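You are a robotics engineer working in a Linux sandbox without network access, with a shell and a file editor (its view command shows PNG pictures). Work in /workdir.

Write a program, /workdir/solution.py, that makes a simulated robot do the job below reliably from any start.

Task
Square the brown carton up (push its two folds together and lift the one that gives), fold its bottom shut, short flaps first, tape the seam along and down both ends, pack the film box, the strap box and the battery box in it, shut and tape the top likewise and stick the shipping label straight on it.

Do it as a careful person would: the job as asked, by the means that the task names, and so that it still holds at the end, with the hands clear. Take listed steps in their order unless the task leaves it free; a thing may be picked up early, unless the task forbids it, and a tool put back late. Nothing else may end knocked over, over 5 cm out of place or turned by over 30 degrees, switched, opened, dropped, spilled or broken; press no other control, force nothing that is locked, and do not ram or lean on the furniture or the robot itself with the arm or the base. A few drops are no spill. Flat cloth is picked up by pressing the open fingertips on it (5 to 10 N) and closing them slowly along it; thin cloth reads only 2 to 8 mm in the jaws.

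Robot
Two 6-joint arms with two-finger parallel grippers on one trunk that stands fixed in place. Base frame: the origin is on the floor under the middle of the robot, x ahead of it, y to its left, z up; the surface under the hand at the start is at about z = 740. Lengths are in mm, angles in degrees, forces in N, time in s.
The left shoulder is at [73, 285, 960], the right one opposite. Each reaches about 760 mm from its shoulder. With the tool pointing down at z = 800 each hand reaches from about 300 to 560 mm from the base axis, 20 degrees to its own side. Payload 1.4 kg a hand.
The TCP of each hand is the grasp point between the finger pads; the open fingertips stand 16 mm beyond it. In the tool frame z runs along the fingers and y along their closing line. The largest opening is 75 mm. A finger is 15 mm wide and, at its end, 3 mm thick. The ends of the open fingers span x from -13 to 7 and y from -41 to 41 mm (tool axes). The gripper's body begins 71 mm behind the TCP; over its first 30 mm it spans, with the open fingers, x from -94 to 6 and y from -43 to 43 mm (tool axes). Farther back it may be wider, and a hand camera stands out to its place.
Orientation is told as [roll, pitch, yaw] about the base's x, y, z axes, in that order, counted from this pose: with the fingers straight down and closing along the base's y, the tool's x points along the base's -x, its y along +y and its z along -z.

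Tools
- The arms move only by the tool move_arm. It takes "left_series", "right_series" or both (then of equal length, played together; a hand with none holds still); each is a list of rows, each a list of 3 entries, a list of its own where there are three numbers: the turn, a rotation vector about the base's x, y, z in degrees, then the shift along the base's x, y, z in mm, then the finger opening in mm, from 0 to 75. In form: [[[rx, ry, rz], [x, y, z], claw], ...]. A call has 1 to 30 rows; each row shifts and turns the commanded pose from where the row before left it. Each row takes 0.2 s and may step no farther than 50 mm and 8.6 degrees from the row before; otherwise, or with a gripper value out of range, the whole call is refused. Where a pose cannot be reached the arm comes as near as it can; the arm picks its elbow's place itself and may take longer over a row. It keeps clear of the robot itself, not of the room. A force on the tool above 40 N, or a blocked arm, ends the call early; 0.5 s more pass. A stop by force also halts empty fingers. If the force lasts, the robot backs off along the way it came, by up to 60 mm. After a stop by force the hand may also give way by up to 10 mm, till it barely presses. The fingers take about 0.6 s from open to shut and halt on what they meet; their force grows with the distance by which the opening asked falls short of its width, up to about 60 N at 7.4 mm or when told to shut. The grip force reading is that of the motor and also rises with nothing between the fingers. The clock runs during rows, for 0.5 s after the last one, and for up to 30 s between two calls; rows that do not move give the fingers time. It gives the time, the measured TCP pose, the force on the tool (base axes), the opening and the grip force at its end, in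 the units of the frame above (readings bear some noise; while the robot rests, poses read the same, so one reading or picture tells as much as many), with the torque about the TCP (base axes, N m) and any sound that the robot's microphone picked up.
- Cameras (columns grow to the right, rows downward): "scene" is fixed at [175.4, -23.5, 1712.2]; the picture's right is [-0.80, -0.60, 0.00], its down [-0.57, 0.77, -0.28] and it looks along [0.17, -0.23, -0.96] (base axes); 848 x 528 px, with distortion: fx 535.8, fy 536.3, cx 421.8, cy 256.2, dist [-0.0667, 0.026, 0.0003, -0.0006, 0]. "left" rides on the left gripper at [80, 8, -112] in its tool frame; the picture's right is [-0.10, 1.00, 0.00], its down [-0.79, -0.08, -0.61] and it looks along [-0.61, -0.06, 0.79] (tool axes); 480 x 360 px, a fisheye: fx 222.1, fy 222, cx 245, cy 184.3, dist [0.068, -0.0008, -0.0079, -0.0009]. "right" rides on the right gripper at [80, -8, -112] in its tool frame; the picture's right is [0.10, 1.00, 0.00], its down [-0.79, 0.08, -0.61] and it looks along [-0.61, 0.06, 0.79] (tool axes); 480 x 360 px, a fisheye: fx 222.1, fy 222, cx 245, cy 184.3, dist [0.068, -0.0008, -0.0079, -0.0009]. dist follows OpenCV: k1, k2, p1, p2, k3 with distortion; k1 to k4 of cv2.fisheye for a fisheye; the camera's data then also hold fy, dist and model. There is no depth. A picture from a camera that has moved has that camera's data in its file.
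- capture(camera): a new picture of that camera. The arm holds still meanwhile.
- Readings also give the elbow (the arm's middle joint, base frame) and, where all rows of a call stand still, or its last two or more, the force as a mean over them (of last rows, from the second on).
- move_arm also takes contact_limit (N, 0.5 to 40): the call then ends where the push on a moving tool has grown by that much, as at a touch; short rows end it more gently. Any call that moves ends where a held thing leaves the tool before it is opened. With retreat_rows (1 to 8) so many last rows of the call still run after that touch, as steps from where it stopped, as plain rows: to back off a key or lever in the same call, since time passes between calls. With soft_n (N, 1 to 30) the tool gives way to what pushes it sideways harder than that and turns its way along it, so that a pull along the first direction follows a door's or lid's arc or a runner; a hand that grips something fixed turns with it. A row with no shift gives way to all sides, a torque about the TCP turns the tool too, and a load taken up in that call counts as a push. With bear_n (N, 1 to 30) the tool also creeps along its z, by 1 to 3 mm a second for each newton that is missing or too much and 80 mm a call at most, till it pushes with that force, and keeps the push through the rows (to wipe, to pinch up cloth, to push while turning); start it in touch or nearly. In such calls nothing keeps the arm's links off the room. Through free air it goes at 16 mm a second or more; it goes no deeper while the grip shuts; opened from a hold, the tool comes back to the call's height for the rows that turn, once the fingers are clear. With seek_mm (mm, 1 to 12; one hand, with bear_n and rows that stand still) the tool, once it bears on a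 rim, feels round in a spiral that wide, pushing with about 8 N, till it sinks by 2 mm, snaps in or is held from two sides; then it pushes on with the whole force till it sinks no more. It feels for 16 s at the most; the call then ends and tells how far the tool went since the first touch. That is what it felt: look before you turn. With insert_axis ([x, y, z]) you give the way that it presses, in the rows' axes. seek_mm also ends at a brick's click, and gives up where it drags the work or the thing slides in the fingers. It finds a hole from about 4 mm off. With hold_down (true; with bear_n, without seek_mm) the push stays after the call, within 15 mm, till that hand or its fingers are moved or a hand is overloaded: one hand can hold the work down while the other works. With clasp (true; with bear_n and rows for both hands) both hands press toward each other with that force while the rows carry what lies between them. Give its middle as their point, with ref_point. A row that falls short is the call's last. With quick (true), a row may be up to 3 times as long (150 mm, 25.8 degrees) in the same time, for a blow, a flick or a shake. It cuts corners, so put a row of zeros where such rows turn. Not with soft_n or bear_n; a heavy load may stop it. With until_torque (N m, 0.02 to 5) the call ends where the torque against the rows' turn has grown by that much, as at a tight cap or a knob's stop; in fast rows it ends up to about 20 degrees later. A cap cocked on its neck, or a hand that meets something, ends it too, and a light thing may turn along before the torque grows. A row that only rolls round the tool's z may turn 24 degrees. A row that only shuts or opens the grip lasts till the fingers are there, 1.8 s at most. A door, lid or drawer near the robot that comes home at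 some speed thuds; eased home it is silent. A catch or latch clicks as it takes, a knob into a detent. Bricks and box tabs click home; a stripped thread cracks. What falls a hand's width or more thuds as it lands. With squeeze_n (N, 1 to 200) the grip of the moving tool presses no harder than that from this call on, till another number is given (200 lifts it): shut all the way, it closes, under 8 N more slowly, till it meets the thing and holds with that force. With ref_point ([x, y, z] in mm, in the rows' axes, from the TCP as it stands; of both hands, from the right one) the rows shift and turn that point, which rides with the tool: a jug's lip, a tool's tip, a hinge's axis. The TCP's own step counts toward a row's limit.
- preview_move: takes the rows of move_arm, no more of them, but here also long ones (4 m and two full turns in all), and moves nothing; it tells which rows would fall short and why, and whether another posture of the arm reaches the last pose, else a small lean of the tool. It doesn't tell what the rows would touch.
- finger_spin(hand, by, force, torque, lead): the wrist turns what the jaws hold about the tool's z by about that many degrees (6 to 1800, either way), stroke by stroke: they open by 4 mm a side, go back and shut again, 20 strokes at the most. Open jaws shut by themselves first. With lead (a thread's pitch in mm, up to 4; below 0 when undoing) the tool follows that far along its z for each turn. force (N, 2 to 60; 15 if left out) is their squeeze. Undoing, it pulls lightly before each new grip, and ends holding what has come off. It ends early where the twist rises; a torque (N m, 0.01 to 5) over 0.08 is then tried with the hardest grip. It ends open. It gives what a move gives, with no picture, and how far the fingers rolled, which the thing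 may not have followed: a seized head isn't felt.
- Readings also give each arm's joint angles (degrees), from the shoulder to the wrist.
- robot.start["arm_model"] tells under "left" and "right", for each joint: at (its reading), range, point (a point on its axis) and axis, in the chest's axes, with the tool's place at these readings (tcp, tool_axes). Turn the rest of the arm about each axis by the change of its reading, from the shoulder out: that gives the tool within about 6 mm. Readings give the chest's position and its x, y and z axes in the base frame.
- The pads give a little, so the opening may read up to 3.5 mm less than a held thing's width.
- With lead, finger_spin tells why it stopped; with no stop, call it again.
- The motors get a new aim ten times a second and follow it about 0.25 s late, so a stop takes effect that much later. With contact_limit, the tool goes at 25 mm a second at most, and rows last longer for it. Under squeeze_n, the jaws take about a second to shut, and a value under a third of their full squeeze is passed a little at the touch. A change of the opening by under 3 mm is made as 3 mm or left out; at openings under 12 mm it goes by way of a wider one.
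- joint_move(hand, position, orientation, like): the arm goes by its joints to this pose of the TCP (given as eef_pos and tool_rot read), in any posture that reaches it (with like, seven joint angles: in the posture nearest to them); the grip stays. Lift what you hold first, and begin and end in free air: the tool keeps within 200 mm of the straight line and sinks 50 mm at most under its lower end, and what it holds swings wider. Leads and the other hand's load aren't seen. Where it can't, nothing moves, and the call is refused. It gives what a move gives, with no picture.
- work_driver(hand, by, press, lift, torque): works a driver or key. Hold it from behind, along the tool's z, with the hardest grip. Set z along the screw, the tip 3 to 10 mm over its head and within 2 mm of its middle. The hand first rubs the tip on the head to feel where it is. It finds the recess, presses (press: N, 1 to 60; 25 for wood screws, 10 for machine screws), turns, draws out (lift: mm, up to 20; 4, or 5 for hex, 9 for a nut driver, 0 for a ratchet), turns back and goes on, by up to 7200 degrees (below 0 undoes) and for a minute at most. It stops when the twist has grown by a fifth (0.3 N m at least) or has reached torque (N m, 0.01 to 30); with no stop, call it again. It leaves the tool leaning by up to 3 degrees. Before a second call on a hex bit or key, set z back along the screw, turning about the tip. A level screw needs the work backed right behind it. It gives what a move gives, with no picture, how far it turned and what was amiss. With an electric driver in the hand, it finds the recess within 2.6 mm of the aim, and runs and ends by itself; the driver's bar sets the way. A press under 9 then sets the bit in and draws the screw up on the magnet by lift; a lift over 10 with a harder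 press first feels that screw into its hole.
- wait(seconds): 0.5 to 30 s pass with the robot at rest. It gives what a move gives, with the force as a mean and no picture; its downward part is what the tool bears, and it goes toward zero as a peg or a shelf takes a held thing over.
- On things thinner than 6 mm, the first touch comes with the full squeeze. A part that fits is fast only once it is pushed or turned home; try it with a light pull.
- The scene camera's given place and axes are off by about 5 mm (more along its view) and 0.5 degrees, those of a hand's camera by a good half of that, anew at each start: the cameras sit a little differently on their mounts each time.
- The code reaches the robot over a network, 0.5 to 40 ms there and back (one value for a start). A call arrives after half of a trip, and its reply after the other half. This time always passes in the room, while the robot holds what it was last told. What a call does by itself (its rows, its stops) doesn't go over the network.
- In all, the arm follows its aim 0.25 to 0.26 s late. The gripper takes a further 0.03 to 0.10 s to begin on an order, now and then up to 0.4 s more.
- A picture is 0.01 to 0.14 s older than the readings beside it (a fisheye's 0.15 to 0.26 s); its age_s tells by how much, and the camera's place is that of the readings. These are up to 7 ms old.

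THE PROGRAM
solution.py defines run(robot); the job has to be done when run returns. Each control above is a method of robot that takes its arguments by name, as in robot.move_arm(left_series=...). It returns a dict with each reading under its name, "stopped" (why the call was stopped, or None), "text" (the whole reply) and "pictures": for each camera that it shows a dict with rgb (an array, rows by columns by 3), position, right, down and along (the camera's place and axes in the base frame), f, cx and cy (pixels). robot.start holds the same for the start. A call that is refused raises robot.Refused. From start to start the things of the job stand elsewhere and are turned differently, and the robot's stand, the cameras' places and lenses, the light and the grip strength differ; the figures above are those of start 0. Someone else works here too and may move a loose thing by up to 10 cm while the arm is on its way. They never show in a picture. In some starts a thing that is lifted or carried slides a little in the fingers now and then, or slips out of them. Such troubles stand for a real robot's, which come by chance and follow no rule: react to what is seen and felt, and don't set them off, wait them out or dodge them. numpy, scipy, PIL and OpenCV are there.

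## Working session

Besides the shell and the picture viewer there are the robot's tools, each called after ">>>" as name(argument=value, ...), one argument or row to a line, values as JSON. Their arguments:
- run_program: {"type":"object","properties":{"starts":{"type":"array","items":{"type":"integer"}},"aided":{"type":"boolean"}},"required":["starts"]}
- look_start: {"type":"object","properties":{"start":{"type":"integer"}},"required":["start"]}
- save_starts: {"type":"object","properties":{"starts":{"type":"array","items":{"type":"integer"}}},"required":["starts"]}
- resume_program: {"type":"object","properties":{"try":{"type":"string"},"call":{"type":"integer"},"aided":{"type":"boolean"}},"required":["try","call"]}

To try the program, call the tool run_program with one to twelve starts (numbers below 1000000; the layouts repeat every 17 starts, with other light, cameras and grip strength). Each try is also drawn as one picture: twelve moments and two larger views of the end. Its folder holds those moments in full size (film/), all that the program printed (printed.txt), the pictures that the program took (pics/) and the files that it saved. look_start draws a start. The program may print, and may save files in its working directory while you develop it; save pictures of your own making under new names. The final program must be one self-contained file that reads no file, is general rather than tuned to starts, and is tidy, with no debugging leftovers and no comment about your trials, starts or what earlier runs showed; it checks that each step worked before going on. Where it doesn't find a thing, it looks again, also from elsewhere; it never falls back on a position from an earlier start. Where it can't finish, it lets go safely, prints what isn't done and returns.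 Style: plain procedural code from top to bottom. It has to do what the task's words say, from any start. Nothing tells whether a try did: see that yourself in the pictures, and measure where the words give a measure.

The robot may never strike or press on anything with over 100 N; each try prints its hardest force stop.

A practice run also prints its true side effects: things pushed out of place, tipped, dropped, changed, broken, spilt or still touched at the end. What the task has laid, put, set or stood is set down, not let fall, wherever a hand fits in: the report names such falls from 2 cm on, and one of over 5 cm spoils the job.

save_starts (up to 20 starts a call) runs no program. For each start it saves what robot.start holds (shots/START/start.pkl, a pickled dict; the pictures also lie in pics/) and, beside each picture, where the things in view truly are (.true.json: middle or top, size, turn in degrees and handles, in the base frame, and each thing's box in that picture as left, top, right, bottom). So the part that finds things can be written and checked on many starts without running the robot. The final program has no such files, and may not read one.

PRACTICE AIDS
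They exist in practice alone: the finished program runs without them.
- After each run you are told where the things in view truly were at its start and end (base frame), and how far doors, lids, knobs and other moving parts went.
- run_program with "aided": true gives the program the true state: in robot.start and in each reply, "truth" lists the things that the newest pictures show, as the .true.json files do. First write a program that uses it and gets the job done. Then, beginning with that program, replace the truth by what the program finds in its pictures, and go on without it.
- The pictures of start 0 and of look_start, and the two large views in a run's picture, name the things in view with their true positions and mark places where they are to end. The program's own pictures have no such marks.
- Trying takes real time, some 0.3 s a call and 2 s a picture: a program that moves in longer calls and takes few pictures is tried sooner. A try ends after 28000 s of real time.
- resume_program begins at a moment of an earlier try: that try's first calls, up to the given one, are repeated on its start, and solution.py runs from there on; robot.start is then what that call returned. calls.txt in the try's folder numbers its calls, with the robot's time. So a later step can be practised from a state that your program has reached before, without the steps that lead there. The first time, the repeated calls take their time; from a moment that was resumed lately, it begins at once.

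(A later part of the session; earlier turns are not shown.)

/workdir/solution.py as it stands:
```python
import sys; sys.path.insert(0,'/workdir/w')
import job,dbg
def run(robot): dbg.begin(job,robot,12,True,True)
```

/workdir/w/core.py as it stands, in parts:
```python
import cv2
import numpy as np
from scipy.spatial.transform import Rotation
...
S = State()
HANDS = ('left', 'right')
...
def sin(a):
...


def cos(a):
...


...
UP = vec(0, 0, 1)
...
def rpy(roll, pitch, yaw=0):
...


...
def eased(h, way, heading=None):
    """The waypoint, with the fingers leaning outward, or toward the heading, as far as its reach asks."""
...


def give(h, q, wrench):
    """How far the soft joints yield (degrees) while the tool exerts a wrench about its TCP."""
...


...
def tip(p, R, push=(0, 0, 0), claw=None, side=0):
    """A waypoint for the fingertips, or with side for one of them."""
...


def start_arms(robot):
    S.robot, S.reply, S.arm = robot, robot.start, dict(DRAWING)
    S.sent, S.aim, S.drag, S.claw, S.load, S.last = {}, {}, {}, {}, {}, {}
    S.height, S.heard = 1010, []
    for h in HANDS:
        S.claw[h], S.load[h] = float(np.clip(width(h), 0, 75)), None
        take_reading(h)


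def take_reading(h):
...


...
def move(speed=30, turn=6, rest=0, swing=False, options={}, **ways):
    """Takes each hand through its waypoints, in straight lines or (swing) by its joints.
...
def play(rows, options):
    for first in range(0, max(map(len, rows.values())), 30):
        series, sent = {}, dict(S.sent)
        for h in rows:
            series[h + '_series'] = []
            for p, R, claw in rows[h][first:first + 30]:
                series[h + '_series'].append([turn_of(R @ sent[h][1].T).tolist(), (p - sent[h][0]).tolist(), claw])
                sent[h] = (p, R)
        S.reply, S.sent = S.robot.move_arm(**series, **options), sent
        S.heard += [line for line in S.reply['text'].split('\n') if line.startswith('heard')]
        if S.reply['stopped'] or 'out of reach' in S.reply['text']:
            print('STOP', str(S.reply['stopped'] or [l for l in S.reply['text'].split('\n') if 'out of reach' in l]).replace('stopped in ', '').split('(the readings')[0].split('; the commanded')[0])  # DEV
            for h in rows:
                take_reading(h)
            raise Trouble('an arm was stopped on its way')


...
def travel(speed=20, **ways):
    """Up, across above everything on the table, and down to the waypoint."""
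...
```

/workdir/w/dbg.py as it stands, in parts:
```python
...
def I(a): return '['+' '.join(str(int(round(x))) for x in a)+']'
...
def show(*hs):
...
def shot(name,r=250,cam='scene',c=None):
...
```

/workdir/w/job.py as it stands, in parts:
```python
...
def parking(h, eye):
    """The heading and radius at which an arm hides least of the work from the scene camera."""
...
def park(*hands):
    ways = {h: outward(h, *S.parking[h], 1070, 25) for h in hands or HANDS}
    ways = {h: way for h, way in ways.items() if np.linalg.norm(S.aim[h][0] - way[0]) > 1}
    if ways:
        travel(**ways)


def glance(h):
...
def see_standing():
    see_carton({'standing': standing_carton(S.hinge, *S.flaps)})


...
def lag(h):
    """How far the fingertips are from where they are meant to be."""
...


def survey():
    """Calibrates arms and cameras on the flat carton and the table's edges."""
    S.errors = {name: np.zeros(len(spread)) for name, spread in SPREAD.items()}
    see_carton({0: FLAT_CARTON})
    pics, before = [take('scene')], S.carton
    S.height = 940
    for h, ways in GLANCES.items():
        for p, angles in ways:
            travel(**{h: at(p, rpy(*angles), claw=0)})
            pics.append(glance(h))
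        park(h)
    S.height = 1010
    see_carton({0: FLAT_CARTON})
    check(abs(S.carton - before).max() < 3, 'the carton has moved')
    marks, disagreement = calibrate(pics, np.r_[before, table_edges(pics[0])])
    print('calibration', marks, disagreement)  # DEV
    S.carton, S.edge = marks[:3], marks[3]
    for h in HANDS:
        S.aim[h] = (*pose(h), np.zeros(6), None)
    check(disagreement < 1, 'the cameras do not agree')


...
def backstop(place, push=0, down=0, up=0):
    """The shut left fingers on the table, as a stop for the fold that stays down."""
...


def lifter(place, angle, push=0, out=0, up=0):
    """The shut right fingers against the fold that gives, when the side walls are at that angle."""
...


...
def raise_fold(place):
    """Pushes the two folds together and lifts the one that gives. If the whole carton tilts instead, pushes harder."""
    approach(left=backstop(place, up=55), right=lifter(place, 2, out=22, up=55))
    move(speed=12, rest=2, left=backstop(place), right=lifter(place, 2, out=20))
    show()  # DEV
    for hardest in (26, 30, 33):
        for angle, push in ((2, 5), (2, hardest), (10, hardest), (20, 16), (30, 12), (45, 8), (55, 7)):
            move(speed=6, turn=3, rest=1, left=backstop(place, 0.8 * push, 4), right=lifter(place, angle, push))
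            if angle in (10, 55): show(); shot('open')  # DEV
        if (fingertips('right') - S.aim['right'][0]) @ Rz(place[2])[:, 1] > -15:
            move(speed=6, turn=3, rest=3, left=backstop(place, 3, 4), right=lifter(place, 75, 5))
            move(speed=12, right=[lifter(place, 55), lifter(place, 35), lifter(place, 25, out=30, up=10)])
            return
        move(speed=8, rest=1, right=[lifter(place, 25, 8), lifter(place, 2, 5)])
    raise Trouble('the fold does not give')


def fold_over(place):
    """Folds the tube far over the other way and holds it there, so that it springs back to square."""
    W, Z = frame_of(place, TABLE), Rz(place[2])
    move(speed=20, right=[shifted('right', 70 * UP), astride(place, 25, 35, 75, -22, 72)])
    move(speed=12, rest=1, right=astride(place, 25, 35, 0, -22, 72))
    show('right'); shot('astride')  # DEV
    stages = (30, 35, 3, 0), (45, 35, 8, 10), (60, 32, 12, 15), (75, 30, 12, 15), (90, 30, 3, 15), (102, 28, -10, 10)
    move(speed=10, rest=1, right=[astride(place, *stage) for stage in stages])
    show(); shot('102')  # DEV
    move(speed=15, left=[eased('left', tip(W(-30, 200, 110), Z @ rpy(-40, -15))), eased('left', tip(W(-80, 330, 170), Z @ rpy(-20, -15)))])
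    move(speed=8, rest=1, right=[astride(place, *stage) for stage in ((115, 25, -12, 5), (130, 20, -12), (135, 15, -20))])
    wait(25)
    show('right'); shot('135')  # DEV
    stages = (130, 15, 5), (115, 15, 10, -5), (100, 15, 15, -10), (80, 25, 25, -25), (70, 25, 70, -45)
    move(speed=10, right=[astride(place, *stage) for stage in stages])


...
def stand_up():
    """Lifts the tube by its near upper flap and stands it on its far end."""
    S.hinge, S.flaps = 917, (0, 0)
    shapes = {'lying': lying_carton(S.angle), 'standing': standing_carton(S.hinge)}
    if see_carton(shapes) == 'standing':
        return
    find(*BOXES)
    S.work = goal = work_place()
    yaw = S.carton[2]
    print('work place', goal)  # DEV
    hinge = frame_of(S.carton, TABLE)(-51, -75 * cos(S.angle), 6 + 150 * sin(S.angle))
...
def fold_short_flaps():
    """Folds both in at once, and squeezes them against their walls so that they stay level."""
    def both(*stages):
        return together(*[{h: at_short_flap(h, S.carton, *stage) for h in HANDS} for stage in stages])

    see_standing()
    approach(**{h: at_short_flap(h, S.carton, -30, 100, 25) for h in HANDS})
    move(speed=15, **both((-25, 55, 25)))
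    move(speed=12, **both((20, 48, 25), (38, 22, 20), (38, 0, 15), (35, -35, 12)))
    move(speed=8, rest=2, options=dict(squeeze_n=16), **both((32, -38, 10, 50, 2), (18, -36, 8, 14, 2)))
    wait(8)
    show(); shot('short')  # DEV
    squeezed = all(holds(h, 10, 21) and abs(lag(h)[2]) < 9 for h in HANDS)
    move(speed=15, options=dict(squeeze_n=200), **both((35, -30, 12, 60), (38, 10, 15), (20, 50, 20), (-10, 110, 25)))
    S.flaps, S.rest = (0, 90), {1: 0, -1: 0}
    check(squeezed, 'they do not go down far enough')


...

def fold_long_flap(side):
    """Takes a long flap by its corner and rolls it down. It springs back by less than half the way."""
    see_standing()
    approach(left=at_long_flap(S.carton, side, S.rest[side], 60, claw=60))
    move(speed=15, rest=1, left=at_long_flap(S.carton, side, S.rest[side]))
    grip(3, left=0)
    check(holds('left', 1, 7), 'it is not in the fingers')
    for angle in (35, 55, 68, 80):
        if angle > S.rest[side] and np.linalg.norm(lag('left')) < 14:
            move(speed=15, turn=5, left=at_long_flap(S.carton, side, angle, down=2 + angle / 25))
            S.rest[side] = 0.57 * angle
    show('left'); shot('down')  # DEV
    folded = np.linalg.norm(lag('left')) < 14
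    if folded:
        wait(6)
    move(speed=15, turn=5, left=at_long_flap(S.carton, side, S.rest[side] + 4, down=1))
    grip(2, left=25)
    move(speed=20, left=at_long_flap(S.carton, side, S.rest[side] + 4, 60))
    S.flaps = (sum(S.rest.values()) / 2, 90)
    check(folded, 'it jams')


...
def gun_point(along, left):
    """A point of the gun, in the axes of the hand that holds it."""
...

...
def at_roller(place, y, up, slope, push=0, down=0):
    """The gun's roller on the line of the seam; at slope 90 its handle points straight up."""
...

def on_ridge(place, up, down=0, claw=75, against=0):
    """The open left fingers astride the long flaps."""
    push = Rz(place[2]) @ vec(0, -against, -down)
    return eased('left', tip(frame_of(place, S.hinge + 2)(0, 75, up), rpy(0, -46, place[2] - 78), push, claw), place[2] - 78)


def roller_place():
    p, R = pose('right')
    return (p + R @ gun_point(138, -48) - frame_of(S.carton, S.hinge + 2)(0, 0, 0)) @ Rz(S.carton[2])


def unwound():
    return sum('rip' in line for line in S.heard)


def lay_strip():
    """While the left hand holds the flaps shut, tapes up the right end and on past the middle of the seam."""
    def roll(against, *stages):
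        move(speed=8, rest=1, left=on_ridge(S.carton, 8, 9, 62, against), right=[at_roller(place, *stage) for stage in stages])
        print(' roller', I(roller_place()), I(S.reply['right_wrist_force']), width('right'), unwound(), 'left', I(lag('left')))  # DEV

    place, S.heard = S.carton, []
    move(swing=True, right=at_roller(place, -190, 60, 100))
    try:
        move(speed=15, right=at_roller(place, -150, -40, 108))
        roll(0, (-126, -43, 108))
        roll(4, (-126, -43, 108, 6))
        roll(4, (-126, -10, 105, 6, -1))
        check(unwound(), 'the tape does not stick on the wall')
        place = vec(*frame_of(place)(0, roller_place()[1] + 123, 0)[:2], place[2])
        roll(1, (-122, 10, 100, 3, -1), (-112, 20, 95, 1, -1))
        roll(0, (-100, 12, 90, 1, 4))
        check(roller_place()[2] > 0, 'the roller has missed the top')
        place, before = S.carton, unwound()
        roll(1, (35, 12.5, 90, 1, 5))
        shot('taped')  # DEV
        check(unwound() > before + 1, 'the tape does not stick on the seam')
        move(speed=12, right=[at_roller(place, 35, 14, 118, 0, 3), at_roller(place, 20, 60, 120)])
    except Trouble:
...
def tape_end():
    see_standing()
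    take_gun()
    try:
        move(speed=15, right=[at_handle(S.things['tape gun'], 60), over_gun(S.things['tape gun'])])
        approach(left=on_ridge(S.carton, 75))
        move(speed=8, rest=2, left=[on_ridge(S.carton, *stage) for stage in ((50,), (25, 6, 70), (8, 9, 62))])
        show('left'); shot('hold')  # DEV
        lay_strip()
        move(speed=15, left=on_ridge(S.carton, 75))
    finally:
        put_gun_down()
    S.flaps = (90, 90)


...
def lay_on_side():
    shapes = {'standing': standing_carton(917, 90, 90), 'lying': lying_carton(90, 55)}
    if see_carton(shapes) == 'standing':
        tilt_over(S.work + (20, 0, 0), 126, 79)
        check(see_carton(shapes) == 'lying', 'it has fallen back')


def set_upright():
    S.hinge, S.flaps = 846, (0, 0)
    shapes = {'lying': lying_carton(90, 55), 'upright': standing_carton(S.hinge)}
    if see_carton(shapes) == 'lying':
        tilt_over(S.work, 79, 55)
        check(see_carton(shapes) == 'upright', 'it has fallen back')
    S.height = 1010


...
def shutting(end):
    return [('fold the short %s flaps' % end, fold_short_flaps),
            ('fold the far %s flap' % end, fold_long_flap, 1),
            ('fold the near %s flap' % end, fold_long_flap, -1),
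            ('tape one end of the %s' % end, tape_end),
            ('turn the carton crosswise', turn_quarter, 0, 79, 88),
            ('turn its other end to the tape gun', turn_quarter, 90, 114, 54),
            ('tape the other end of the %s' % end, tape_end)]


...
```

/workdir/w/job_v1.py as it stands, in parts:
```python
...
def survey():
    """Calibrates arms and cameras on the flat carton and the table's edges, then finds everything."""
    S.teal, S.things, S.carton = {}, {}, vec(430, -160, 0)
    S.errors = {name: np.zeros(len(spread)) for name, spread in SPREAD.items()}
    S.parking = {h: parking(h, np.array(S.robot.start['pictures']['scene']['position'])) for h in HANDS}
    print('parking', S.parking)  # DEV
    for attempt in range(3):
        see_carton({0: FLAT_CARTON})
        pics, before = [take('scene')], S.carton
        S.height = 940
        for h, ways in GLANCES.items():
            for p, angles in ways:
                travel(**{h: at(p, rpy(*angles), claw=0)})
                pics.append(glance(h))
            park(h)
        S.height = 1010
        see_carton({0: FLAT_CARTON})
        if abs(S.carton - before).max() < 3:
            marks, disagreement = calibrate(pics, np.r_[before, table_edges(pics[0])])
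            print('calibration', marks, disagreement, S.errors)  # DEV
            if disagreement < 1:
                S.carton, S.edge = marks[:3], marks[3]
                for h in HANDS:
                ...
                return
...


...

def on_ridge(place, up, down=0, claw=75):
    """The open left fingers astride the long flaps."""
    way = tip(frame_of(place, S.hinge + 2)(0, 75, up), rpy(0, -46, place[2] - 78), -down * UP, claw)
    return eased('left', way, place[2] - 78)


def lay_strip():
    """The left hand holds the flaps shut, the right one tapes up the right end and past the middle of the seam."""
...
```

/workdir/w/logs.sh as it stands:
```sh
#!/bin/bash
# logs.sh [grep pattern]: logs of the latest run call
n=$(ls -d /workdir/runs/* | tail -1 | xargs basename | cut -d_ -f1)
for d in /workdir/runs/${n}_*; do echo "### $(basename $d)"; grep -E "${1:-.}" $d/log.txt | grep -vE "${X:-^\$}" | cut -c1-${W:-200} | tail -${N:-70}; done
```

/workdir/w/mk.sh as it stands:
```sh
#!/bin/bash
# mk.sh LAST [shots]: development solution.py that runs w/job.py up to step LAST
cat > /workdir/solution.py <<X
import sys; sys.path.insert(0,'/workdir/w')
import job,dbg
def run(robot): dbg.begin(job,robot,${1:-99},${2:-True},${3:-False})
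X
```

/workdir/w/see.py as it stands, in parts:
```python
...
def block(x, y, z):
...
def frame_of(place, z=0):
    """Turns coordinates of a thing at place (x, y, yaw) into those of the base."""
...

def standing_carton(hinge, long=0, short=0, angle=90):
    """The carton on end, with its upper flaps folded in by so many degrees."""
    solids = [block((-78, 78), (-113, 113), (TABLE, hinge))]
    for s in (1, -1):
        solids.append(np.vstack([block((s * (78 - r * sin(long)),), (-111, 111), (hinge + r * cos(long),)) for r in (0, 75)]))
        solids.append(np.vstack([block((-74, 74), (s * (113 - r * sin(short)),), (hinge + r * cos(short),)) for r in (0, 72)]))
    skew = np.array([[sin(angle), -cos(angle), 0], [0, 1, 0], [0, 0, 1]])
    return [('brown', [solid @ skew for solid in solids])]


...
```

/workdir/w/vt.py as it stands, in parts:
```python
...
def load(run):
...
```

```bash
cd /workdir/w; N=42 W=150 X="see (label|film|strap|batt)|^calib" ./logs.sh
```

```text
### 075_start24
 l tip[430 8 739] err[-4 5 0][-1 1 1] F[0 5 6] w0.0
 r tip[432 -184 886] err[1 -16 12][0 0 -1] F[2 -10 12] w50.6
    102  bawa=87 lewa=93 [451 -104 743] -91.0 1
 r tip[443 -102 846] err[10 6 18][2 -3 0] F[-3 -3 7] w50.2
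    135  bawa=45 lebofl=2 lewa=135 riwa=135 [460 -106 742] -91.0 0
  see carton scene [455 -112 -3] q0.92 95  [450 -109 742] -93.0 0
== step 3 call 110 t 225.4
      lying [455 -112 -3] 0.923
      standing [419 -48 -12] 0.633
  see carton scene [455 -112 -3] q0.92 lying  [450 -109 742] -93.0 0
work place [ 430. -180.    0.]
 r tip[377 -93 943] err[4 3 17][1 -3 0] F[-1 2 -4] w2.6
 r tip[497 -169 970] err[3 6 14][2 -2 0] F[-9 1 1] w2.6
    stand  babofl=13 batofl=2 bawa=95 lebofl=1 letofl=1 lewa=85 riwa=85 [353 -161 866] -90.0 90
      lying [480 -212 -23] 0.688
      standing [423 -172 0] 0.843
  see carton scene [423 -172 0] q0.84 standing  [342 -161 866] -90.0 90
== step 4 call 129 t 253.9
  see carton scene [425 -172 -1] q0.84 standing  [342 -161 866] -90.0 90
 l tip[417 -69 879] err[-1 2 3][1 -1 1] F[-2 4 3] w14.7
 r tip[408 -276 873] err[-5 -3 -2][-2 1 -1] F[0 -1 -3] w12.8
    short  babofl=-2 bawa=92 frbofl=-1 frtofl=1 lebofl=160 letofl=1 lewa=88 ribofl=166 [342 -167 867] -91.0 90
== step 5 call 139 t 279.1
  see carton scene [424 -171 -2] q0.88 standing  [342 -164 866] -91.0 90
 l tip[450 -85 922] err[-1 3 -2][0 0 0] F[2 1 7] w2.6
    down  babofl=81 batofl=3 bawa=92 frbofl=-1 lebofl=95 letofl=1 lewa=88 ribofl=99 [349 -165 866] -91.0 90
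== step 6 call 156 t 312.4
  see carton scene [407 -161 2] q0.72 standing  [345 -163 866] -89.0 90
 l tip[378 -77 923] err[-3 1 -1][0 -1 0] F[1 -1 7] w2.6
    down  babofl=46 bawa=88 frbofl=79 frtofl=3 lebofl=95 letofl=1 lewa=92 ribofl=99 [328 -170 868] -88.0 90
== step 7 call 174 t 350.8
  see carton scene [409 -169 2] q0.88 standing  [329 -168 866] -88.0 90
  see tape gun right [416 -514 11] q0.62  true [414 -516 769] 10.0
 r tip[360 -542 749] err[-4 -1 -4][-1 1 -1] F[-1 -1 4] w21.8
 l tip[408 -92 921] err[1 2 -3][0 -1 0] F[0 0 12] w62.0
    hold  babofl=85 batofl=1 bawa=91 frbofl=88 frtofl=1 lebofl=95 letofl=1 lewa=89 ribofl=99 [328 -168 866] -87.0 90
 roller [3 -129 -36] [3 -4 0] 21.8 0 left [2 1 -4]
 roller [-13 -85 -31] [4 -6 -2] 21.8 0 left [-6 -15 0]
 roller [-8 -84 8] [0 -2 -8] 21.8 0 left [-7 -16 0]
heard []
Trying to tape one end of the bottom: the tape does not stick on the wall.
END t 425.5 calls 208
### 075_start29
== step 0 call 0 t 0.0
  see carton scene [374 -302 -18] q0.92 0  [387 -297 742] -107.0 0
  see carton scene [374 -302 -18] q0.92 0  [387 -297 742] -107.0 0
== step 1 call 53 t 88.4
  see tape gun scene [407 -661 10] q0.70  
== step 2 call 63 t 108.8
  see carton scene [379 -293 -17] q0.94 0 
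squaring place [ 445. -270.  -10.]
 r tip[439 -344 751] err[5 0 4][0 -1 0] F[-9 -2 14] w75.0
  see carton scene [455 -280 -11] q0.93 0 
 l tip[468 -161 747] err[5 -2 6][0 -1 0] F[-5 4 3] w0.0
 r tip[388 -549 742] err[0 2 -1][0 -1 1] F[1 -1 3] w0.0
STOP row 5 (left hand): the arm was blocked (hand on something outside)
Trying to square the carton up: an arm was stopped on its way.
END t 161.2 calls 87
```

```bash
cd /workdir/w; cat > t31.py <<'E'
from job import *
S.arm=dict(DRAWING);S.hinge=917;S.load={'left':None,'right':None}
c=vec(409,-169,2)
for h,w,pt in (('right',at_roller(c,-126,-43,108,6),gun_point(138,-48)),('left',on_ridge(c,8,9,62,0),vec(0,0,16)),('left',on_ridge(c,8,9,62,4),vec(0,0,16))):
    q=ik(h,*w[:2])[0];g=give(h,q,w[2]);a=fk(h,q);b=fk(h,q+g)
    print(h,q,g,b[0]+b[1]@pt-a[0]-a[1]@pt)
E
python3 t31.py; sed -n '/== step 1/,/== step 2/p' ../runs/074_start29/log.txt | cut -c1-150 | head -24; grep -n "" ../runs/075_start24/calls.txt | sed -n '186,200p' | cut -c1-150; ls ../runs/075_start24/film | tail -4
```

```text
right [-28.9 -22.4 136.7  -6.9  55.6   8.6] [ 1.5  0.2  0.7  5.  -7.2  7.4] [-40.1  72.7   9.9]
left [ 42.6  27.8  88.6  22.7  66.7 -24.6] [ 0.   3.2  2.4  6.8  2.2 -0. ] [-26.6  33.5 -56.7]
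left [ 42.8  28.   88.3  22.8  66.8 -24.5] [ 1.   3.2  1.9  3.4 -0.1  0.2] [-25.9  12.  -45.8]
== step 1 call 63 t 108.7
squaring place [ 445. -280.  -10.]
 r tip[444 -354 752] err[11 0 5][0 -2 0] F[-9 -1 12] w75.0
  see carton scene [458 -290 -11] q0.93 0 
 l tip[470 -169 744] err[4 0 3][0 0 1] F[-7 7 1] w0.0
 r tip[390 -558 742] err[-2 3 -1][0 0 1] F[0 -1 4] w0.0
 l tip[458 -184 746] err[-7 -8 6][-2 1 -1] F[-5 30 6] w0.0
 r tip[392 -523 765] err[-6 8 -6][3 0 0] F[-4 -29 0] w0.0
    open  bawa=169 lewa=11
 l tip[462 -177 743] err[-4 -6 3][-1 0 -1] F[-3 6 5] w0.0
 r tip[405 -472 864] err[-2 5 -3][1 0 0] F[4 -9 4] w0.0
    open  bawa=123 lewa=57 riwa=57 [468 -289 742] -101.0 0
 r tip[394 -511 790] err[-2 0 -1][0 0 0] F[1 0 3] w72.5
    astride  bawa=156 lewa=24
 l tip[466 -169 741] err[-1 1 1][-1 2 1] F[-4 8 5] w0.0
 r tip[429 -357 886] err[-1 -20 13][-2 -1 -2] F[2 -10 9] w51.1
    102  bawa=85 lewa=95 riwa=95 [474 -291 742] -100.0 0
 r tip[444 -279 845] err[1 0 17][2 -1 -1] F[-1 -5 14] w50.2
    135  bawa=45 lewa=135 riwa=135 [476 -288 742] -100.0 0
  see carton scene [472 -279 -11] q0.91 90  [474 -285 742] -101.0 0
== step 2 call 99 t 215.4
186:186 378.7 s move_arm
187:187 380.1 s move_arm
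188:188 380.1 s capture
189:189 383.2 s move_arm
190:190 383.2 s capture
191:191 389.6 s move_arm
192:192 391.7 s move_arm
193:193 393.3 s move_arm
194:194 394.7 s move_arm
195:195 396.4 s move_arm
196:196 398.5 s move_arm
197:197 400.3 s move_arm
198:198 406.4 s move_arm
199:199 408.9 s move_arm
200:200 410.1 s move_arm
08_301s.png
09_330s.png
10_380s.png
11_425s.png
```

```bash
cd /workdir/w; cat > t31.py <<'E'
from job import *
S.arm=dict(DRAWING);S.hinge=917;S.load={'left':None,'right':None}
def bs(place,push,down,roll,pitch,yaw=0):
    Z = Rz(place[2])
    way = tip(frame_of(place, TABLE)(-15, 120, 1), Z @ rpy(roll, pitch,yaw), Z @ vec(0, -push, -down), 0)
    return eased('left', way, place[2])
for c in (vec(455,-280,-11),vec(458,-290,-11),vec(445,-120,-5),vec(420,-260,0),vec(445,-150,0)):
    print(c)
    for n,h,w in (('now','left',bs(c,21,4,-26,-15)),('down10','left',bs(c,21,10,-26,-15)),('roll32','left',bs(c,21,8,-32,-15)),('p30','left',bs(c,21,8,-26,-30)),('r','right',lifter(c,2,26)),('r10','right',lifter(c,10,26))):
        q=ik(h,*w[:2])[0];g=give(h,q,w[2])
        print('  ',n,I(q),I(g),w[1][:,2].round(2)*100)
E
python3 t31.py
```

```text
[ 455. -280.  -11.]
   now [44 76 39 36 78 31] [7 0 -1 -13 -14 4] [ 20. -49. -85.]
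   down10 [44 77 39 35 78 31] [7 2 0 -10 -13 4] [ 20. -49. -85.]
   roll32 [41 79 35 36 70 31] [7 2 0 -10 -11 3] [ 11. -56. -82.]
   p30 [45 65 64 12 84 30] [7 2 -1 -9 -15 4] [ 36. -52. -78.]
   r [-37 41 101 27 77 -26] [7 2 3 17 -25 6] [ 28.   7. -96.]
   r10 [-37 37 101 31 77 -25] [7 2 4 17 -24 6] [ 29.   7. -95.]
[ 458. -290.  -11.]
   now [45 75 42 30 80 31] [7 0 -1 -13 -15 5] [ 26. -50. -83.]
   down10 [45 75 42 30 80 31] [7 2 0 -10 -13 4] [ 26. -50. -83.]
   roll32 [42 77 39 31 72 31] [7 2 0 -10 -11 4] [ 17. -57. -80.]
   p30 [46 68 59 14 84 30] [7 2 -1 -9 -14 4] [ 36. -52. -78.]
   r [-38 43 98 29 77 -27] [7 2 4 17 -24 6] [ 28.   7. -96.]
   r10 [-38 38 98 32 77 -26] [7 2 4 17 -24 6] [ 29.   7. -95.]
[ 445. -120.   -5.]
   now [30 49 93 13 73 26] [6 0 -2 -11 -15 4] [ 19. -46. -87.]
   down10 [30 49 93 13 73 26] [6 2 -1 -8 -13 4] [ 19. -46. -87.]
   roll32 [28 50 95 8 66 25] [6 1 -1 -8 -12 3] [ 17. -55. -82.]
   p30 [33 43 110 -11 80 24] [6 1 -1 -7 -15 4] [ 41. -48. -78.]
   r [-15 32 118 16 81 -9] [7 1 1 7 -27 6] [ 27.  10. -96.]
   r10 [-14 27 118 20 81 -9] [7 1 2 7 -26 6] [ 28.  10. -95.]
[ 420. -260.    0.]
   now [47 59 73 19 82 45] [5 -1 -3 -18 -11 4] [ 23. -44. -87.]
   down10 [47 60 73 18 82 45] [5 1 -2 -15 -9 4] [ 23. -44. -87.]
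   roll32 [45 58 80 10 77 45] [5 1 -2 -14 -9 3] [ 22. -53. -82.]
   p30 [51 53 89 -1 94 42] [5 1 -3 -14 -12 4] [ 45. -44. -78.]
   r [-34 43 98 31 76 -34] [6 2 4 22 -23 6] [ 26.  12. -96.]
   r10 [-34 38 98 34 75 -34] [6 3 5 22 -22 6] [ 27.  12. -95.]
[ 445. -150.    0.]
   now [35 49 93 11 77 34] [6 -1 -3 -14 -14 4] [ 23. -44. -87.]
   down10 [35 50 93 10 77 34] [6 2 -1 -12 -12 4] [ 23. -44. -87.]
   roll32 [33 49 97 4 71 34] [6 1 -2 -11 -11 3] [ 22. -53. -82.]
   p30 [38 44 109 -11 86 33] [6 1 -2 -11 -14 4] [ 45. -44. -78.]
   r [-18 38 108 22 79 -18] [7 1 3 12 -26 6] [ 26.  12. -96.]
   r10 [-18 33 108 26 78 -18] [7 2 3 12 -25 6] [ 27.  12. -95.]
```

```bash
cd /workdir/w; python3 - <<'E'
s=open('see.py').read()
s=s.replace("def standing_carton(hinge, long=0, short=0, angle=90):","def standing_carton(hinge, far=0, near=0, short=0):")
s=s.replace("    for s in (1, -1):\n        solids.append(np.vstack([block((s * (78","    for s, long in ((1, far), (-1, near)):\n        solids.append(np.vstack([block((s * (78")
s=s.replace("""    skew = np.array([[sin(angle), -cos(angle), 0], [0, 1, 0], [0, 0, 1]])
    return [('brown', [solid @ skew for solid in solids])]""","    return [('brown', solids)]")
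open('see.py','w').write(s)
s=open('core.py').read()
s=s.replace("import cv2\n","from contextlib import suppress\n\nimport cv2\n")
open('core.py','w').write(s)
s=open('job.py').read()
def sub(a,b,new):
    global s
    i=s.index(a);j=s.index(b,i) if b else len(s)
    s=s[:i]+new+s[j:]
def rep(a,b,n=1):
    global s
    assert s.count(a)>=1,a
    s=s.replace(a,b)
rep("standing_carton(S.hinge, *S.flaps)","standing_carton(S.hinge, **S.flaps)")
rep("S.hinge, S.flaps = 917, (0, 0)","S.hinge, S.flaps = 917, dict(far=0, near=0, short=0)")
rep("S.hinge, S.flaps = 846, (0, 0)","S.hinge, S.flaps = 846, dict(far=0, near=0, short=0)")
rep("S.flaps, S.rest = (0, 90), {1: 0, -1: 0}","S.flaps['short'] = 90")
rep("    S.flaps = (sum(S.rest.values()) / 2, 90)\n","")
rep("    S.flaps = (90, 90)\n","    S.flaps.update(far=90, near=90)\n")
rep("standing_carton(917, 90, 90)","standing_carton(917, 90, 90, 90)")
rep("S.rest[side]","S.flaps[flap]")
rep("def fold_long_flap(side):","def fold_long_flap(flap, side):")
rep("fold_long_flap, 1)","fold_long_flap, 'far', 1)");rep("fold_long_flap, -1)","fold_long_flap, 'near', -1)")
rep("""            move(speed=6, turn=3, rest=1, left=backstop(place, 0.8 * push, 4), right=lifter(place, angle, push))
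            if angle in (10, 55): show(); shot('open')  # DEV
""","""            with suppress(Trouble):
                move(speed=6, turn=3, rest=1, left=backstop(place, 0.7 * push, 3 + push / 5), right=lifter(place, angle, push))
            if angle in (10, 55): show()  # DEV
""")
rep("    show(); shot('102')  # DEV\n","");rep("    show('right'); shot('astride')  # DEV\n","")
sub("def on_ridge","def roller_place",'''def on_ridge(place, up, down=0, claw=75):
    """The open left fingers astride the long flaps."""
    way = tip(frame_of(place, S.hinge + 2)(0, 75, up), rpy(0, -46, place[2] - 78), -down * UP, claw)
    return eased('left', way, place[2] - 78)


''')
sub("    def roll(against","        print(' roller'",'''    def roll(*stages):
        move(speed=8, rest=1, right=[at_roller(place, *stage) for stage in stages])
''')
rep("""        roll(0, (-126, -43, 108))
        roll(4, (-126, -43, 108, 6))
        roll(4, (-126, -10, 105, 6, -1))
""","""        roll((-126, -43, 108), (-126, -43, 108, 2), (-126, -43, 108, 3.5), (-126, -43, 108, 4.5), (-126, -43, 108, 5.5))
        roll((-126, -10, 105, 5.5, -1))
""")
rep("roll(1, (","roll((");rep("roll(0, (","roll((")
rep("((50,), (25, 6, 70), (8, 9, 62))","((50,), (25, 6, 70), (8, 9, 62), (4, 15, 62))")
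rep("        move(speed=15, left=on_ridge(S.carton, 75))","        move(speed=15, left=[on_ridge(S.carton, 8, 6, 62), on_ridge(S.carton, 75)])")
open('job.py','w').write(s)
# migrate saved states
import pickle,glob
for f in glob.glob('st3/*.pkl'):
    n,c,st=pickle.load(open(f,'rb'))
    if isinstance(st.get('flaps'),tuple):
        r=st.get('rest',{1:0,-1:0});st['flaps']=dict(far=r[1],near=r[-1],short=st['flaps'][1]);pickle.dump((n,c,st),open(f,'wb'))
E
```

```text
(no output)
```

>>> resume_program(
  try="075_start24",
  call=174,
  aided=true,
)

```text
start 24: the program crashed; ended at 351 s after 0 calls; force stops 0; side effects: none; picture: runs/076_start24/film.png
truly, at the start (base frame, mm): brown carton middle [391.0, -138.0, 742.0], turned -86.0 degrees; film box middle [529.0, 60.0, 759.0], turned 175.0 degrees; brown carton inside top [346.0, -141.0, 818.0], turned -86.0 degrees; strap box middle [367.0, 78.0, 760.0], turned 55.0 degrees; battery box middle [363.0, 308.0, 755.0], turned 100.0 degrees; shipping label middle [500.0, 229.0, 815.0], turned -72.0 degrees; brown carton front bottom flap middle [302.0, -144.0, 742.0], turned to 0.0 degrees (shut 90.0, open 0.0); brown carton left wall middle [388.0, -103.0, 748.0], turned to 2.0 degrees (shut 90.0, open 0.0); brown carton left bottom flap middle [304.0, -109.0, 748.0], turned to 0.0 degrees (shut 90.0, open 0.0); brown carton back wall middle [401.0, -288.0, 751.0], turned to 178.0 degrees (shut 90.0, open 0.0); brown carton back bottom flap middle [313.0, -294.0, 751.0], turned to 0.0 degrees (shut 90.0, open 0.0); brown carton left top flap middle [473.0, -97.0, 748.0], turned to 0.0 degrees (shut 90.0, open 0.0); brown carton front top flap middle [480.0, -132.0, 742.0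], turned to 0.0 degrees (shut 90.0, open 0.0); brown carton back top flap middle [490.0, -281.0, 751.0], turned to 0.0 degrees (shut 90.0, open 0.0); red tape gun middle [414.0, -516.0, 769.0], turned 10.0 degrees; carton leaflet middle [739.0, -114.0, 873.0], turned -79.0 degrees
truly, at the end (base frame, mm): brown carton middle [329.0, -168.0, 866.0], turned -88.0 degrees; film box middle [532.0, 69.0, 759.0], turned 177.0 degrees; brown carton inside top [406.0, -165.0, 911.0], turned -88.0 degrees; strap box middle [370.0, 99.0, 760.0], turned 55.0 degrees; battery box middle [363.0, 308.0, 755.0], turned 100.0 degrees; shipping label middle [500.0, 229.0, 815.0], turned -72.0 degrees; brown carton left bottom flap middle [403.0, -92.0, 910.0], turned to 94.9 degrees (shut 90.0, open 0.0); brown carton left wall middle [402.0, -54.0, 866.0], turned to 89.5 degrees (shut 90.0, open 0.0); brown carton front bottom flap middle [356.0, -167.0, 944.0], turned to 45.7 degrees (shut 90.0, open 0.0); brown carton back bottom flap middle [455.0, -164.0, 944.0], turned to 46.2 degrees (shut 90.0, open 0.0); brown carton left top flap middle [402.0, -55.0, 782.0], turned to 1.2 degrees (shut 90.0, open 0.0); brown carton back wall middle [482.0, -163.0, 866.0], turned to 90.5 degrees (shut 90.0, open 0.0); brown carton right bottom flap middle [408.0, -240.0, 907.0], turned to 98.7 degrees (shut 90.0, open 0.0); brown carton front top flap middle [330.0, -168.0, 778.0], turned to 1.7 degrees (shut 90.0, open 0.0); brown carton back top flap middle [482.0, -163.0, 778.0], turned to 0.9 degrees (shut 90.0, open 0.0); label feeder middle [525.0, 237.0, 777.0], turned -72.0 degrees
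truly, parts that move: brown carton front bottom flap turns from 90 (shut) to 0 (open) degrees: 0 at the start, -1.5 to 79.9 on the way, 45.7 at the end; brown carton left wall turns from 90 (shut) to 0 (open) degrees: 2 at the start, 2 to 135 on the way, 89.5 at the end; brown carton left bottom flap turns from 90 (shut) to 0 (open) degrees: 0 at the start, 0 to 160.3 on the way, 94.9 at the end; brown carton back wall turns from 90 (shut) to 0 (open) degrees: 178 at the start, 45 to 178 on the way, 90.5 at the end; brown carton back bottom flap turns from 90 (shut) to 0 (open) degrees: 0 at the start, -21.2 to 81.1 on the way, 46.2 at the end; brown carton left top flap turns from 90 (shut) to 0 (open) degrees: 0 at the start, 0 to 1.6 on the way, 1.2 at the end; brown carton front top flap turns from 90 (shut) to 0 (open) degrees: 0 at the start, -1 to 3.8 on the way, 1.7 at the end; brown carton back top flap turns from 90 (shut) to 0 (open) degrees: 0 at the start, 0 to 3.2 on the way, 0.9 at the end
Traceback (most recent call last):
  File "/workdir/w/dbg.py", line 26, in begin
    try: job.run(Counted(robot))
         ~~~~~~~^^^^^^^^^^^^^^^^
  File "/workdir/w/job.py", line 836, in run
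    S.parking = {h: parking(h, np.array(robot.start['pictures']['scene']['position'])) for h in HANDS}
                                        ~~~~~~~~~~~~~~~~~~~~~~~^^^^^^^^^
KeyError: 'scene'

During handling of the above exception, another exception occurred:

Traceback (most recent call last):
  File "solution.py", line 3, in run
    def run(robot): dbg.begin(job,robot,12,True,True)
                    ~~~~~~~~~^^^^^^^^^^^^^^^^^^^^^^^^
  File "/workdir/w/dbg.py", line 28, in begin
    if not D.dry: pickle.dump(dict(pics=D.pics,errors=S.errors),open('D.pkl','wb'))
                                                      ^^^^^^^^
AttributeError: 'State' object has no attribute 'errors'
```

```bash
cd /workdir/w; N=70 W=150 X="see (label|film|strap|batt)|^calib" ./logs.sh
```

```text
### 076_start24
```

```bash
cd /workdir/w; python3 - <<'E'
s=open('job.py').read()
l="    S.parking = {h: parking(h, np.array(robot.start['pictures']['scene']['position'])) for h in HANDS}\n"
s=s.replace(l,'').replace("    S.errors = {name: np.zeros(len(spread))",l.replace('(robot.start','(S.robot.start')+"    S.errors = {name: np.zeros(len(spread))")
open('job.py','w').write(s)
E
```

```text
(no output)
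```

>>> resume_program(
  try="075_start24",
  call=174,
  aided=true,
)

```text
start 24: the program ran to its end; ended at 402 s after 25 calls; force stops 1, the hardest at 40 N; side effects: none; picture: runs/077_start24/film.png
truly, at the start (base frame, mm): brown carton middle [391.0, -138.0, 742.0], turned -86.0 degrees; film box middle [529.0, 60.0, 759.0], turned 175.0 degrees; brown carton inside top [346.0, -141.0, 818.0], turned -86.0 degrees; strap box middle [367.0, 78.0, 760.0], turned 55.0 degrees; battery box middle [363.0, 308.0, 755.0], turned 100.0 degrees; shipping label middle [500.0, 229.0, 815.0], turned -72.0 degrees; brown carton front bottom flap middle [302.0, -144.0, 742.0], turned to 0.0 degrees (shut 90.0, open 0.0); brown carton left wall middle [388.0, -103.0, 748.0], turned to 2.0 degrees (shut 90.0, open 0.0); brown carton left bottom flap middle [304.0, -109.0, 748.0], turned to 0.0 degrees (shut 90.0, open 0.0); brown carton back wall middle [401.0, -288.0, 751.0], turned to 178.0 degrees (shut 90.0, open 0.0); brown carton back bottom flap middle [313.0, -294.0, 751.0], turned to 0.0 degrees (shut 90.0, open 0.0); brown carton left top flap middle [473.0, -97.0, 748.0], turned to 0.0 degrees (shut 90.0, open 0.0); brown carton front top flap middle [480.0, -132.0, 742.0], turned to 0.0 degrees (shut 90.0, open 0.0); brown carton back top flap middle [490.0, -281.0, 751.0], turned to 0.0 degrees (shut 90.0, open 0.0); red tape gun middle [414.0, -516.0, 769.0], turned 10.0 degrees; carton leaflet middle [739.0, -114.0, 873.0], turned -79.0 degrees
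truly, at the end (base frame, mm): brown carton middle [331.0, -164.0, 866.0], turned -88.0 degrees; film box middle [532.0, 69.0, 759.0], turned 177.0 degrees; brown carton inside top [407.0, -161.0, 911.0], turned -88.0 degrees; strap box middle [370.0, 99.0, 760.0], turned 55.0 degrees; battery box middle [363.0, 308.0, 755.0], turned 100.0 degrees; shipping label middle [500.0, 229.0, 815.0], turned -72.0 degrees
truly, parts that move: brown carton front bottom flap turns from 90 (shut) to 0 (open) degrees: 0 at the start, 0 to 83.1 on the way, 49 at the end; brown carton left wall turns from 90 (shut) to 0 (open) degrees: 2 at the start, 2 to 89.5 on the way, 88.2 at the end; brown carton left bottom flap turns from 90 (shut) to 0 (open) degrees: 0 at the start, 0 to 95 on the way, 94.9 at the end; brown carton back wall turns from 90 (shut) to 0 (open) degrees: 178 at the start, 90.5 to 178 on the way, 91.8 at the end; brown carton back bottom flap turns from 90 (shut) to 0 (open) degrees: 0 at the start, 0 to 78.1 on the way, 49 at the end; brown carton left top flap turns from 90 (shut) to 0 (open) degrees: 0 at the start, 0 to 1.2 on the way, 1.2 at the end; brown carton front top flap turns from 90 (shut) to 0 (open) degrees: 0 at the start, 0 to 1.7 on the way, 0.7 at the end; brown carton back top flap turns from 90 (shut) to 0 (open) degrees: 0 at the start, 0 to 1.6 on the way, 1.4 at the end
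```

```bash
cd /workdir/w; N=70 W=150 X="see (label|film|strap|batt)|^calib" ./logs.sh
```

```text
### 077_start24
== step 7 call 174 t 350.8
  see carton scene [409 -169 2] q0.88 standing  [329 -168 866] -88.0 90
  see tape gun right [418 -514 11] q0.62  true [414 -516 769] 10.0
 r tip[362 -541 749] err[-5 0 -4][0 1 -1] F[-2 0 3] w21.8
STOP row 15 (left hand): the arm was blocked (hand on something outside)
STOP row 1 (right hand): the force on the tool passed its limit at 40 N 
Trying to tape one end of the bottom: an arm was stopped on its way.
END t 401.9 calls 199
```

```bash
cd /workdir/runs; tail -16 077_start24/calls.txt | tr '\n' ';'; echo; grep -h "commanded" */log.txt */printed.txt 2>/dev/null | cut -c1-420 | sed 's/[0-9.-]\+/N/g' | sort | uniq -c | sort -rn | head -5; ls 077_start24 077_start24/film; cd ../w; python3 mont.py a.png 2 0.7 $(ls ../runs/077_start24/film/*.png | tail -4)
```

```text
184 369.9 s move_arm;185 372.4 s move_arm;186 378.7 s move_arm;187 380.1 s move_arm;188 380.1 s capture;189 384.1 s move_arm;190 384.9 s move_arm;191 387.4 s move_arm;192 388.7 s move_arm;193 389.6 s move_arm;194 390.7 s move_arm;195 392.0 s move_arm;196 393.1 s move_arm;197 394.4 s move_arm;198 396.6 s move_arm;199 401.9 s move_arm;
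     14 STOP stopped in row N (left hand): the force on the tool passed its limit at N N (the readings are from after the stop); the commanded pose is now the measured one
     10 STOP stopped in row N (right hand): the arm was blocked (hand on something outside); the commanded pose is now the measured one
      5 STOP stopped in row N (left hand): the arm was blocked (hand on something outside); the commanded pose is now the measured one
      4 STOP stopped in row N (right hand): the force on the tool passed its limit at N N (the readings are from after the stop); the commanded pose is now the measured one
      3 STOP stopped in row N (right hand): the held thing left the tool; the commanded pose is now the measured one
077_start24:
D.pkl
calls.txt
film
film.png
log.txt
pics
printed.txt
s01_see.png
solution.py

077_start24/film:
00_350s.png
01_350s.png
02_357s.png
03_357s.png
04_379s.png
05_379s.png
06_380s.png
07_380s.png
08_402s.png
09_402s.png
10_402s.png
11_402s.png
```

View /workdir/w/a.png

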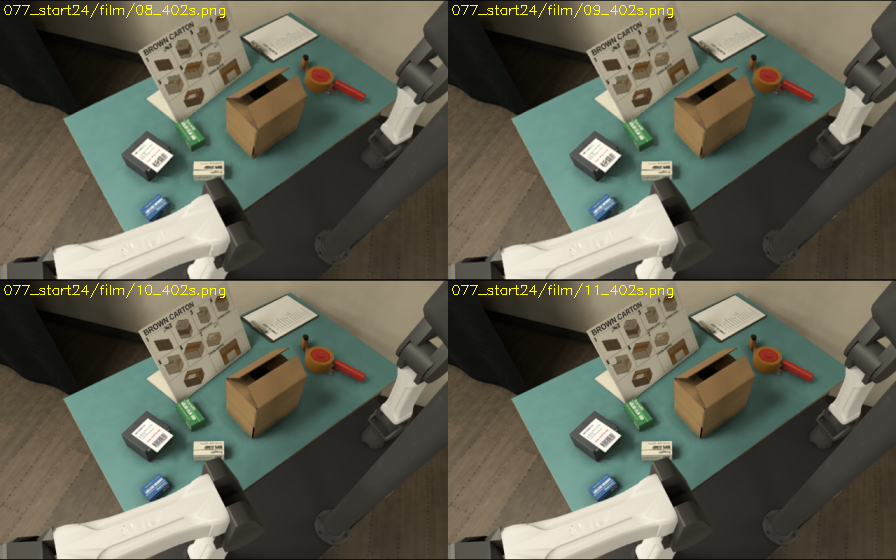

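```bash
cd /workdir/w; python3 - <<'E'
s=open('core.py').read()
s=s.replace("            for h in rows:\n                take_reading(h)","            for h in HANDS:\n                take_reading(h)")
open('core.py','w').write(s)
s=open('job.py').read()
def rep(a,b,n=1):
    global s
    assert s.count(a)>=1,a
    s=s.replace(a,b)
rep("""((50,), (25, 6, 70), (8, 9, 62), (4, 15, 62))])
""","""((50,), (25, 6, 70), (8, 9, 62))])
        move(left=on_ridge(S.carton, 6, 14, 62))
""")
rep("""    if ways:
        travel(**ways)
""","""    if ways:
        travel(**ways)
        for h in ways: np.linalg.norm(lag(h)) > 12 and print('PARKLAG', h, I(lag(h)))  # DEV
""")
open('job.py','w').write(s)
E
```

```text
(no output)
```

>>> resume_program(
  try="075_start24",
  call=174,
  aided=true,
)

```text
start 24: the program ran to its end; ended at 436 s after 38 calls; force stops 0; side effects: none; picture: runs/078_start24/film.png
truly, at the start (base frame, mm): brown carton middle [391.0, -138.0, 742.0], turned -86.0 degrees; film box middle [529.0, 60.0, 759.0], turned 175.0 degrees; brown carton inside top [346.0, -141.0, 818.0], turned -86.0 degrees; strap box middle [367.0, 78.0, 760.0], turned 55.0 degrees; battery box middle [363.0, 308.0, 755.0], turned 100.0 degrees; shipping label middle [500.0, 229.0, 815.0], turned -72.0 degrees; brown carton front bottom flap middle [302.0, -144.0, 742.0], turned to 0.0 degrees (shut 90.0, open 0.0); brown carton left wall middle [388.0, -103.0, 748.0], turned to 2.0 degrees (shut 90.0, open 0.0); brown carton left bottom flap middle [304.0, -109.0, 748.0], turned to 0.0 degrees (shut 90.0, open 0.0); brown carton back wall middle [401.0, -288.0, 751.0], turned to 178.0 degrees (shut 90.0, open 0.0); brown carton back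 bottom flap middle [313.0, -294.0, 751.0], turned to 0.0 degrees (shut 90.0, open 0.0); brown carton left top flap middle [473.0, -97.0, 748.0], turned to 0.0 degrees (shut 90.0, open 0.0); brown carton front top flap middle [480.0, -132.0, 742.0], turned to 0.0 degrees (shut 90.0, open 0.0); brown carton back top flap middle [490.0, -281.0, 751.0], turned to 0.0 degrees (shut 90.0, open 0.0); red tape gun middle [414.0, -516.0, 769.0], turned 10.0 degrees; carton leaflet middle [739.0, -114.0, 873.0], turned -79.0 degrees
truly, at the end (base frame, mm): brown carton middle [330.0, -167.0, 866.0], turned -88.0 degrees; film box middle [532.0, 69.0, 759.0], turned 177.0 degrees; brown carton inside top [406.0, -164.0, 911.0], turned -88.0 degrees; strap box middle [370.0, 99.0, 760.0], turned 55.0 degrees; battery box middle [363.0, 308.0, 755.0], turned 100.0 degrees; shipping label middle [500.0, 229.0, 815.0], turned -72.0 degrees
truly, parts that move: brown carton front bottom flap turns from 90 (shut) to 0 (open) degrees: 0 at the start, 0 to 90.7 on the way, 90.6 at the end; brown carton left wall turns from 90 (shut) to 0 (open) degrees: 2 at the start, 2 to 89.5 on the way, 89.3 at the end; brown carton left bottom flap turns from 90 (shut) to 0 (open) degrees: 0 at the start, 0 to 95.9 on the way, 95.9 at the end; brown carton back wall turns from 90 (shut) to 0 (open) degrees: 178 at the start, 90.5 to 178 on the way, 90.7 at the end; brown carton back bottom flap turns from 90 (shut) to 0 (open) degrees: 0 at the start, 0 to 90.8 on the way, 90.7 at the end; brown carton left top flap turns from 90 (shut) to 0 (open) degrees: 0 at the start, 0 to 1.2 on the way, 1.2 at the end; brown carton front top flap turns from 90 (shut) to 0 (open) degrees: 0 at the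 start, 0 to 1.7 on the way, 1 at the end; brown carton back top flap turns from 90 (shut) to 0 (open) degrees: 0 at the start, 0 to 1.5 on the way, 1.4 at the end
```

```bash
cd /workdir/w; N=70 W=150 X="see (label|film|strap|batt)|^calib" ./logs.sh
```

```text
### 078_start24
== step 7 call 174 t 350.8
  see carton scene [409 -169 2] q0.88 standing  [329 -168 866] -88.0 90
  see tape gun right [418 -514 11] q0.62  true [414 -516 769] 10.0
 r tip[362 -541 749] err[-5 0 -4][0 1 -1] F[-2 0 3] w21.8
 l tip[405 -90 915] err[-2 4 -5][1 0 0] F[-1 0 16] w61.6
    hold  babofl=90 batofl=2 bawa=91 frbofl=91 lebofl=95 letofl=1 lewa=89 ribofl=99 riwa=89 [329 -168 866] -88.0 90
 roller [1 -119 -34] [4 -9 -2] 21.8 1 left [-3 2 -5]
 roller [4 -117 1] [-1 -6 -10] 21.8 2 left [-3 2 -5]
 roller [8 -96 34] [0 0 -9] 21.8 2 left [-3 2 -5]
 roller [1 -83 16] [2 -2 6] 21.8 3 left [-3 2 -5]
 roller [6 45 17] [-2 -3 -1] 21.8 4 left [-3 2 -6]
    taped  babofl=91 batofl=2 bawa=91 frbofl=91 lebofl=96 letofl=1 lewa=89 ribofl=98 riwa=89 [330 -168 866] -88.0 90
heard ['heard: rip', 'heard: rip', 'heard: rip', 'heard: rip, rip, rip', 'heard: snap']
Trying to tape one end of the bottom: the tape does not stick on the seam.
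END t 436.4 calls 212
```

```bash
cd /workdir/w; sed -i "s/return sum('rip' in line for line in S.heard)/return ' '.join(S.heard).count('rip')/" job.py; ./mk.sh 16 True True
```

```text
(no output)
```

>>> resume_program(
  try="075_start24",
  call=174,
  aided=true,
)

```text
start 24: the program ran to its end; ended at 879 s after 242 calls; force stops 0; side effects: none; picture: runs/079_start24/film.png
truly, at the start (base frame, mm): brown carton middle [391.0, -138.0, 742.0], turned -86.0 degrees; film box middle [529.0, 60.0, 759.0], turned 175.0 degrees; brown carton inside top [346.0, -141.0, 818.0], turned -86.0 degrees; strap box middle [367.0, 78.0, 760.0], turned 55.0 degrees; battery box middle [363.0, 308.0, 755.0], turned 100.0 degrees; shipping label middle [500.0, 229.0, 815.0], turned -72.0 degrees; brown carton front bottom flap middle [302.0, -144.0, 742.0], turned to 0.0 degrees (shut 90.0, open 0.0); brown carton left wall middle [388.0, -103.0, 748.0], turned to 2.0 degrees (shut 90.0, open 0.0); brown carton left bottom flap middle [304.0, -109.0, 748.0], turned to 0.0 degrees (shut 90.0, open 0.0); brown carton back wall middle [401.0, -288.0, 751.0], turned to 178.0 degrees (shut 90.0, open 0.0); brown carton back bottom flap middle [313.0, -294.0, 751.0], turned to 0.0 degrees (shut 90.0, open 0.0); brown carton left top flap middle [473.0, -97.0, 748.0], turned to 0.0 degrees (shut 90.0, open 0.0); brown carton front top flap middle [480.0, -132.0, 742.0], turned to 0.0 degrees (shut 90.0, open 0.0); brown carton back top flap middle [490.0, -281.0, 751.0], turned to 0.0 degrees (shut 90.0, open 0.0); red tape gun middle [414.0, -516.0, 769.0], turned 10.0 degrees; carton leaflet middle [739.0, -114.0, 873.0], turned -79.0 degrees
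truly, at the end (base frame, mm): brown carton middle [344.0, -176.0, 792.0], turned 92.0 degrees; film box middle [465.0, -187.0, 766.0], turned 92.0 degrees; strap box middle [409.0, -170.0, 772.0], turned 92.0 degrees; battery box middle [403.0, -176.0, 812.0], turned -179.0 degrees; shipping label middle [500.0, 229.0, 815.0], turned -72.0 degrees
truly, parts that move: brown carton front bottom flap turns from 90 (shut) to 0 (open) degrees: 0 at the start, 0 to 90.6 on the way, 90.3 at the end; brown carton left wall turns from 90 (shut) to 0 (open) degrees: 2 at the start, 2 to 89.5 on the way, 88.8 at the end; brown carton left bottom flap turns from 90 (shut) to 0 (open) degrees: 0 at the start, 0 to 95.3 on the way, 90 at the end; brown carton back wall turns from 90 (shut) to 0 (open) degrees: 178 at the start, 90.5 to 178 on the way, 91.2 at the end; brown carton back bottom flap turns from 90 (shut) to 0 (open) degrees: 0 at the start, 0 to 90.7 on the way, 90.3 at the end; brown carton left top flap turns from 90 (shut) to 0 (open) degrees: 0 at the start, 0 to 1.2 on the way, 1.1 at the end; brown carton front top flap turns from 90 (shut) to 0 (open) degrees: 0 at the start, 0 to 1.8 on the way, -0 at the end; brown carton back top flap turns from 90 (shut) to 0 (open) degrees: 0 at the start, -2.6 to 1.2 on the way, -1 at the end
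```

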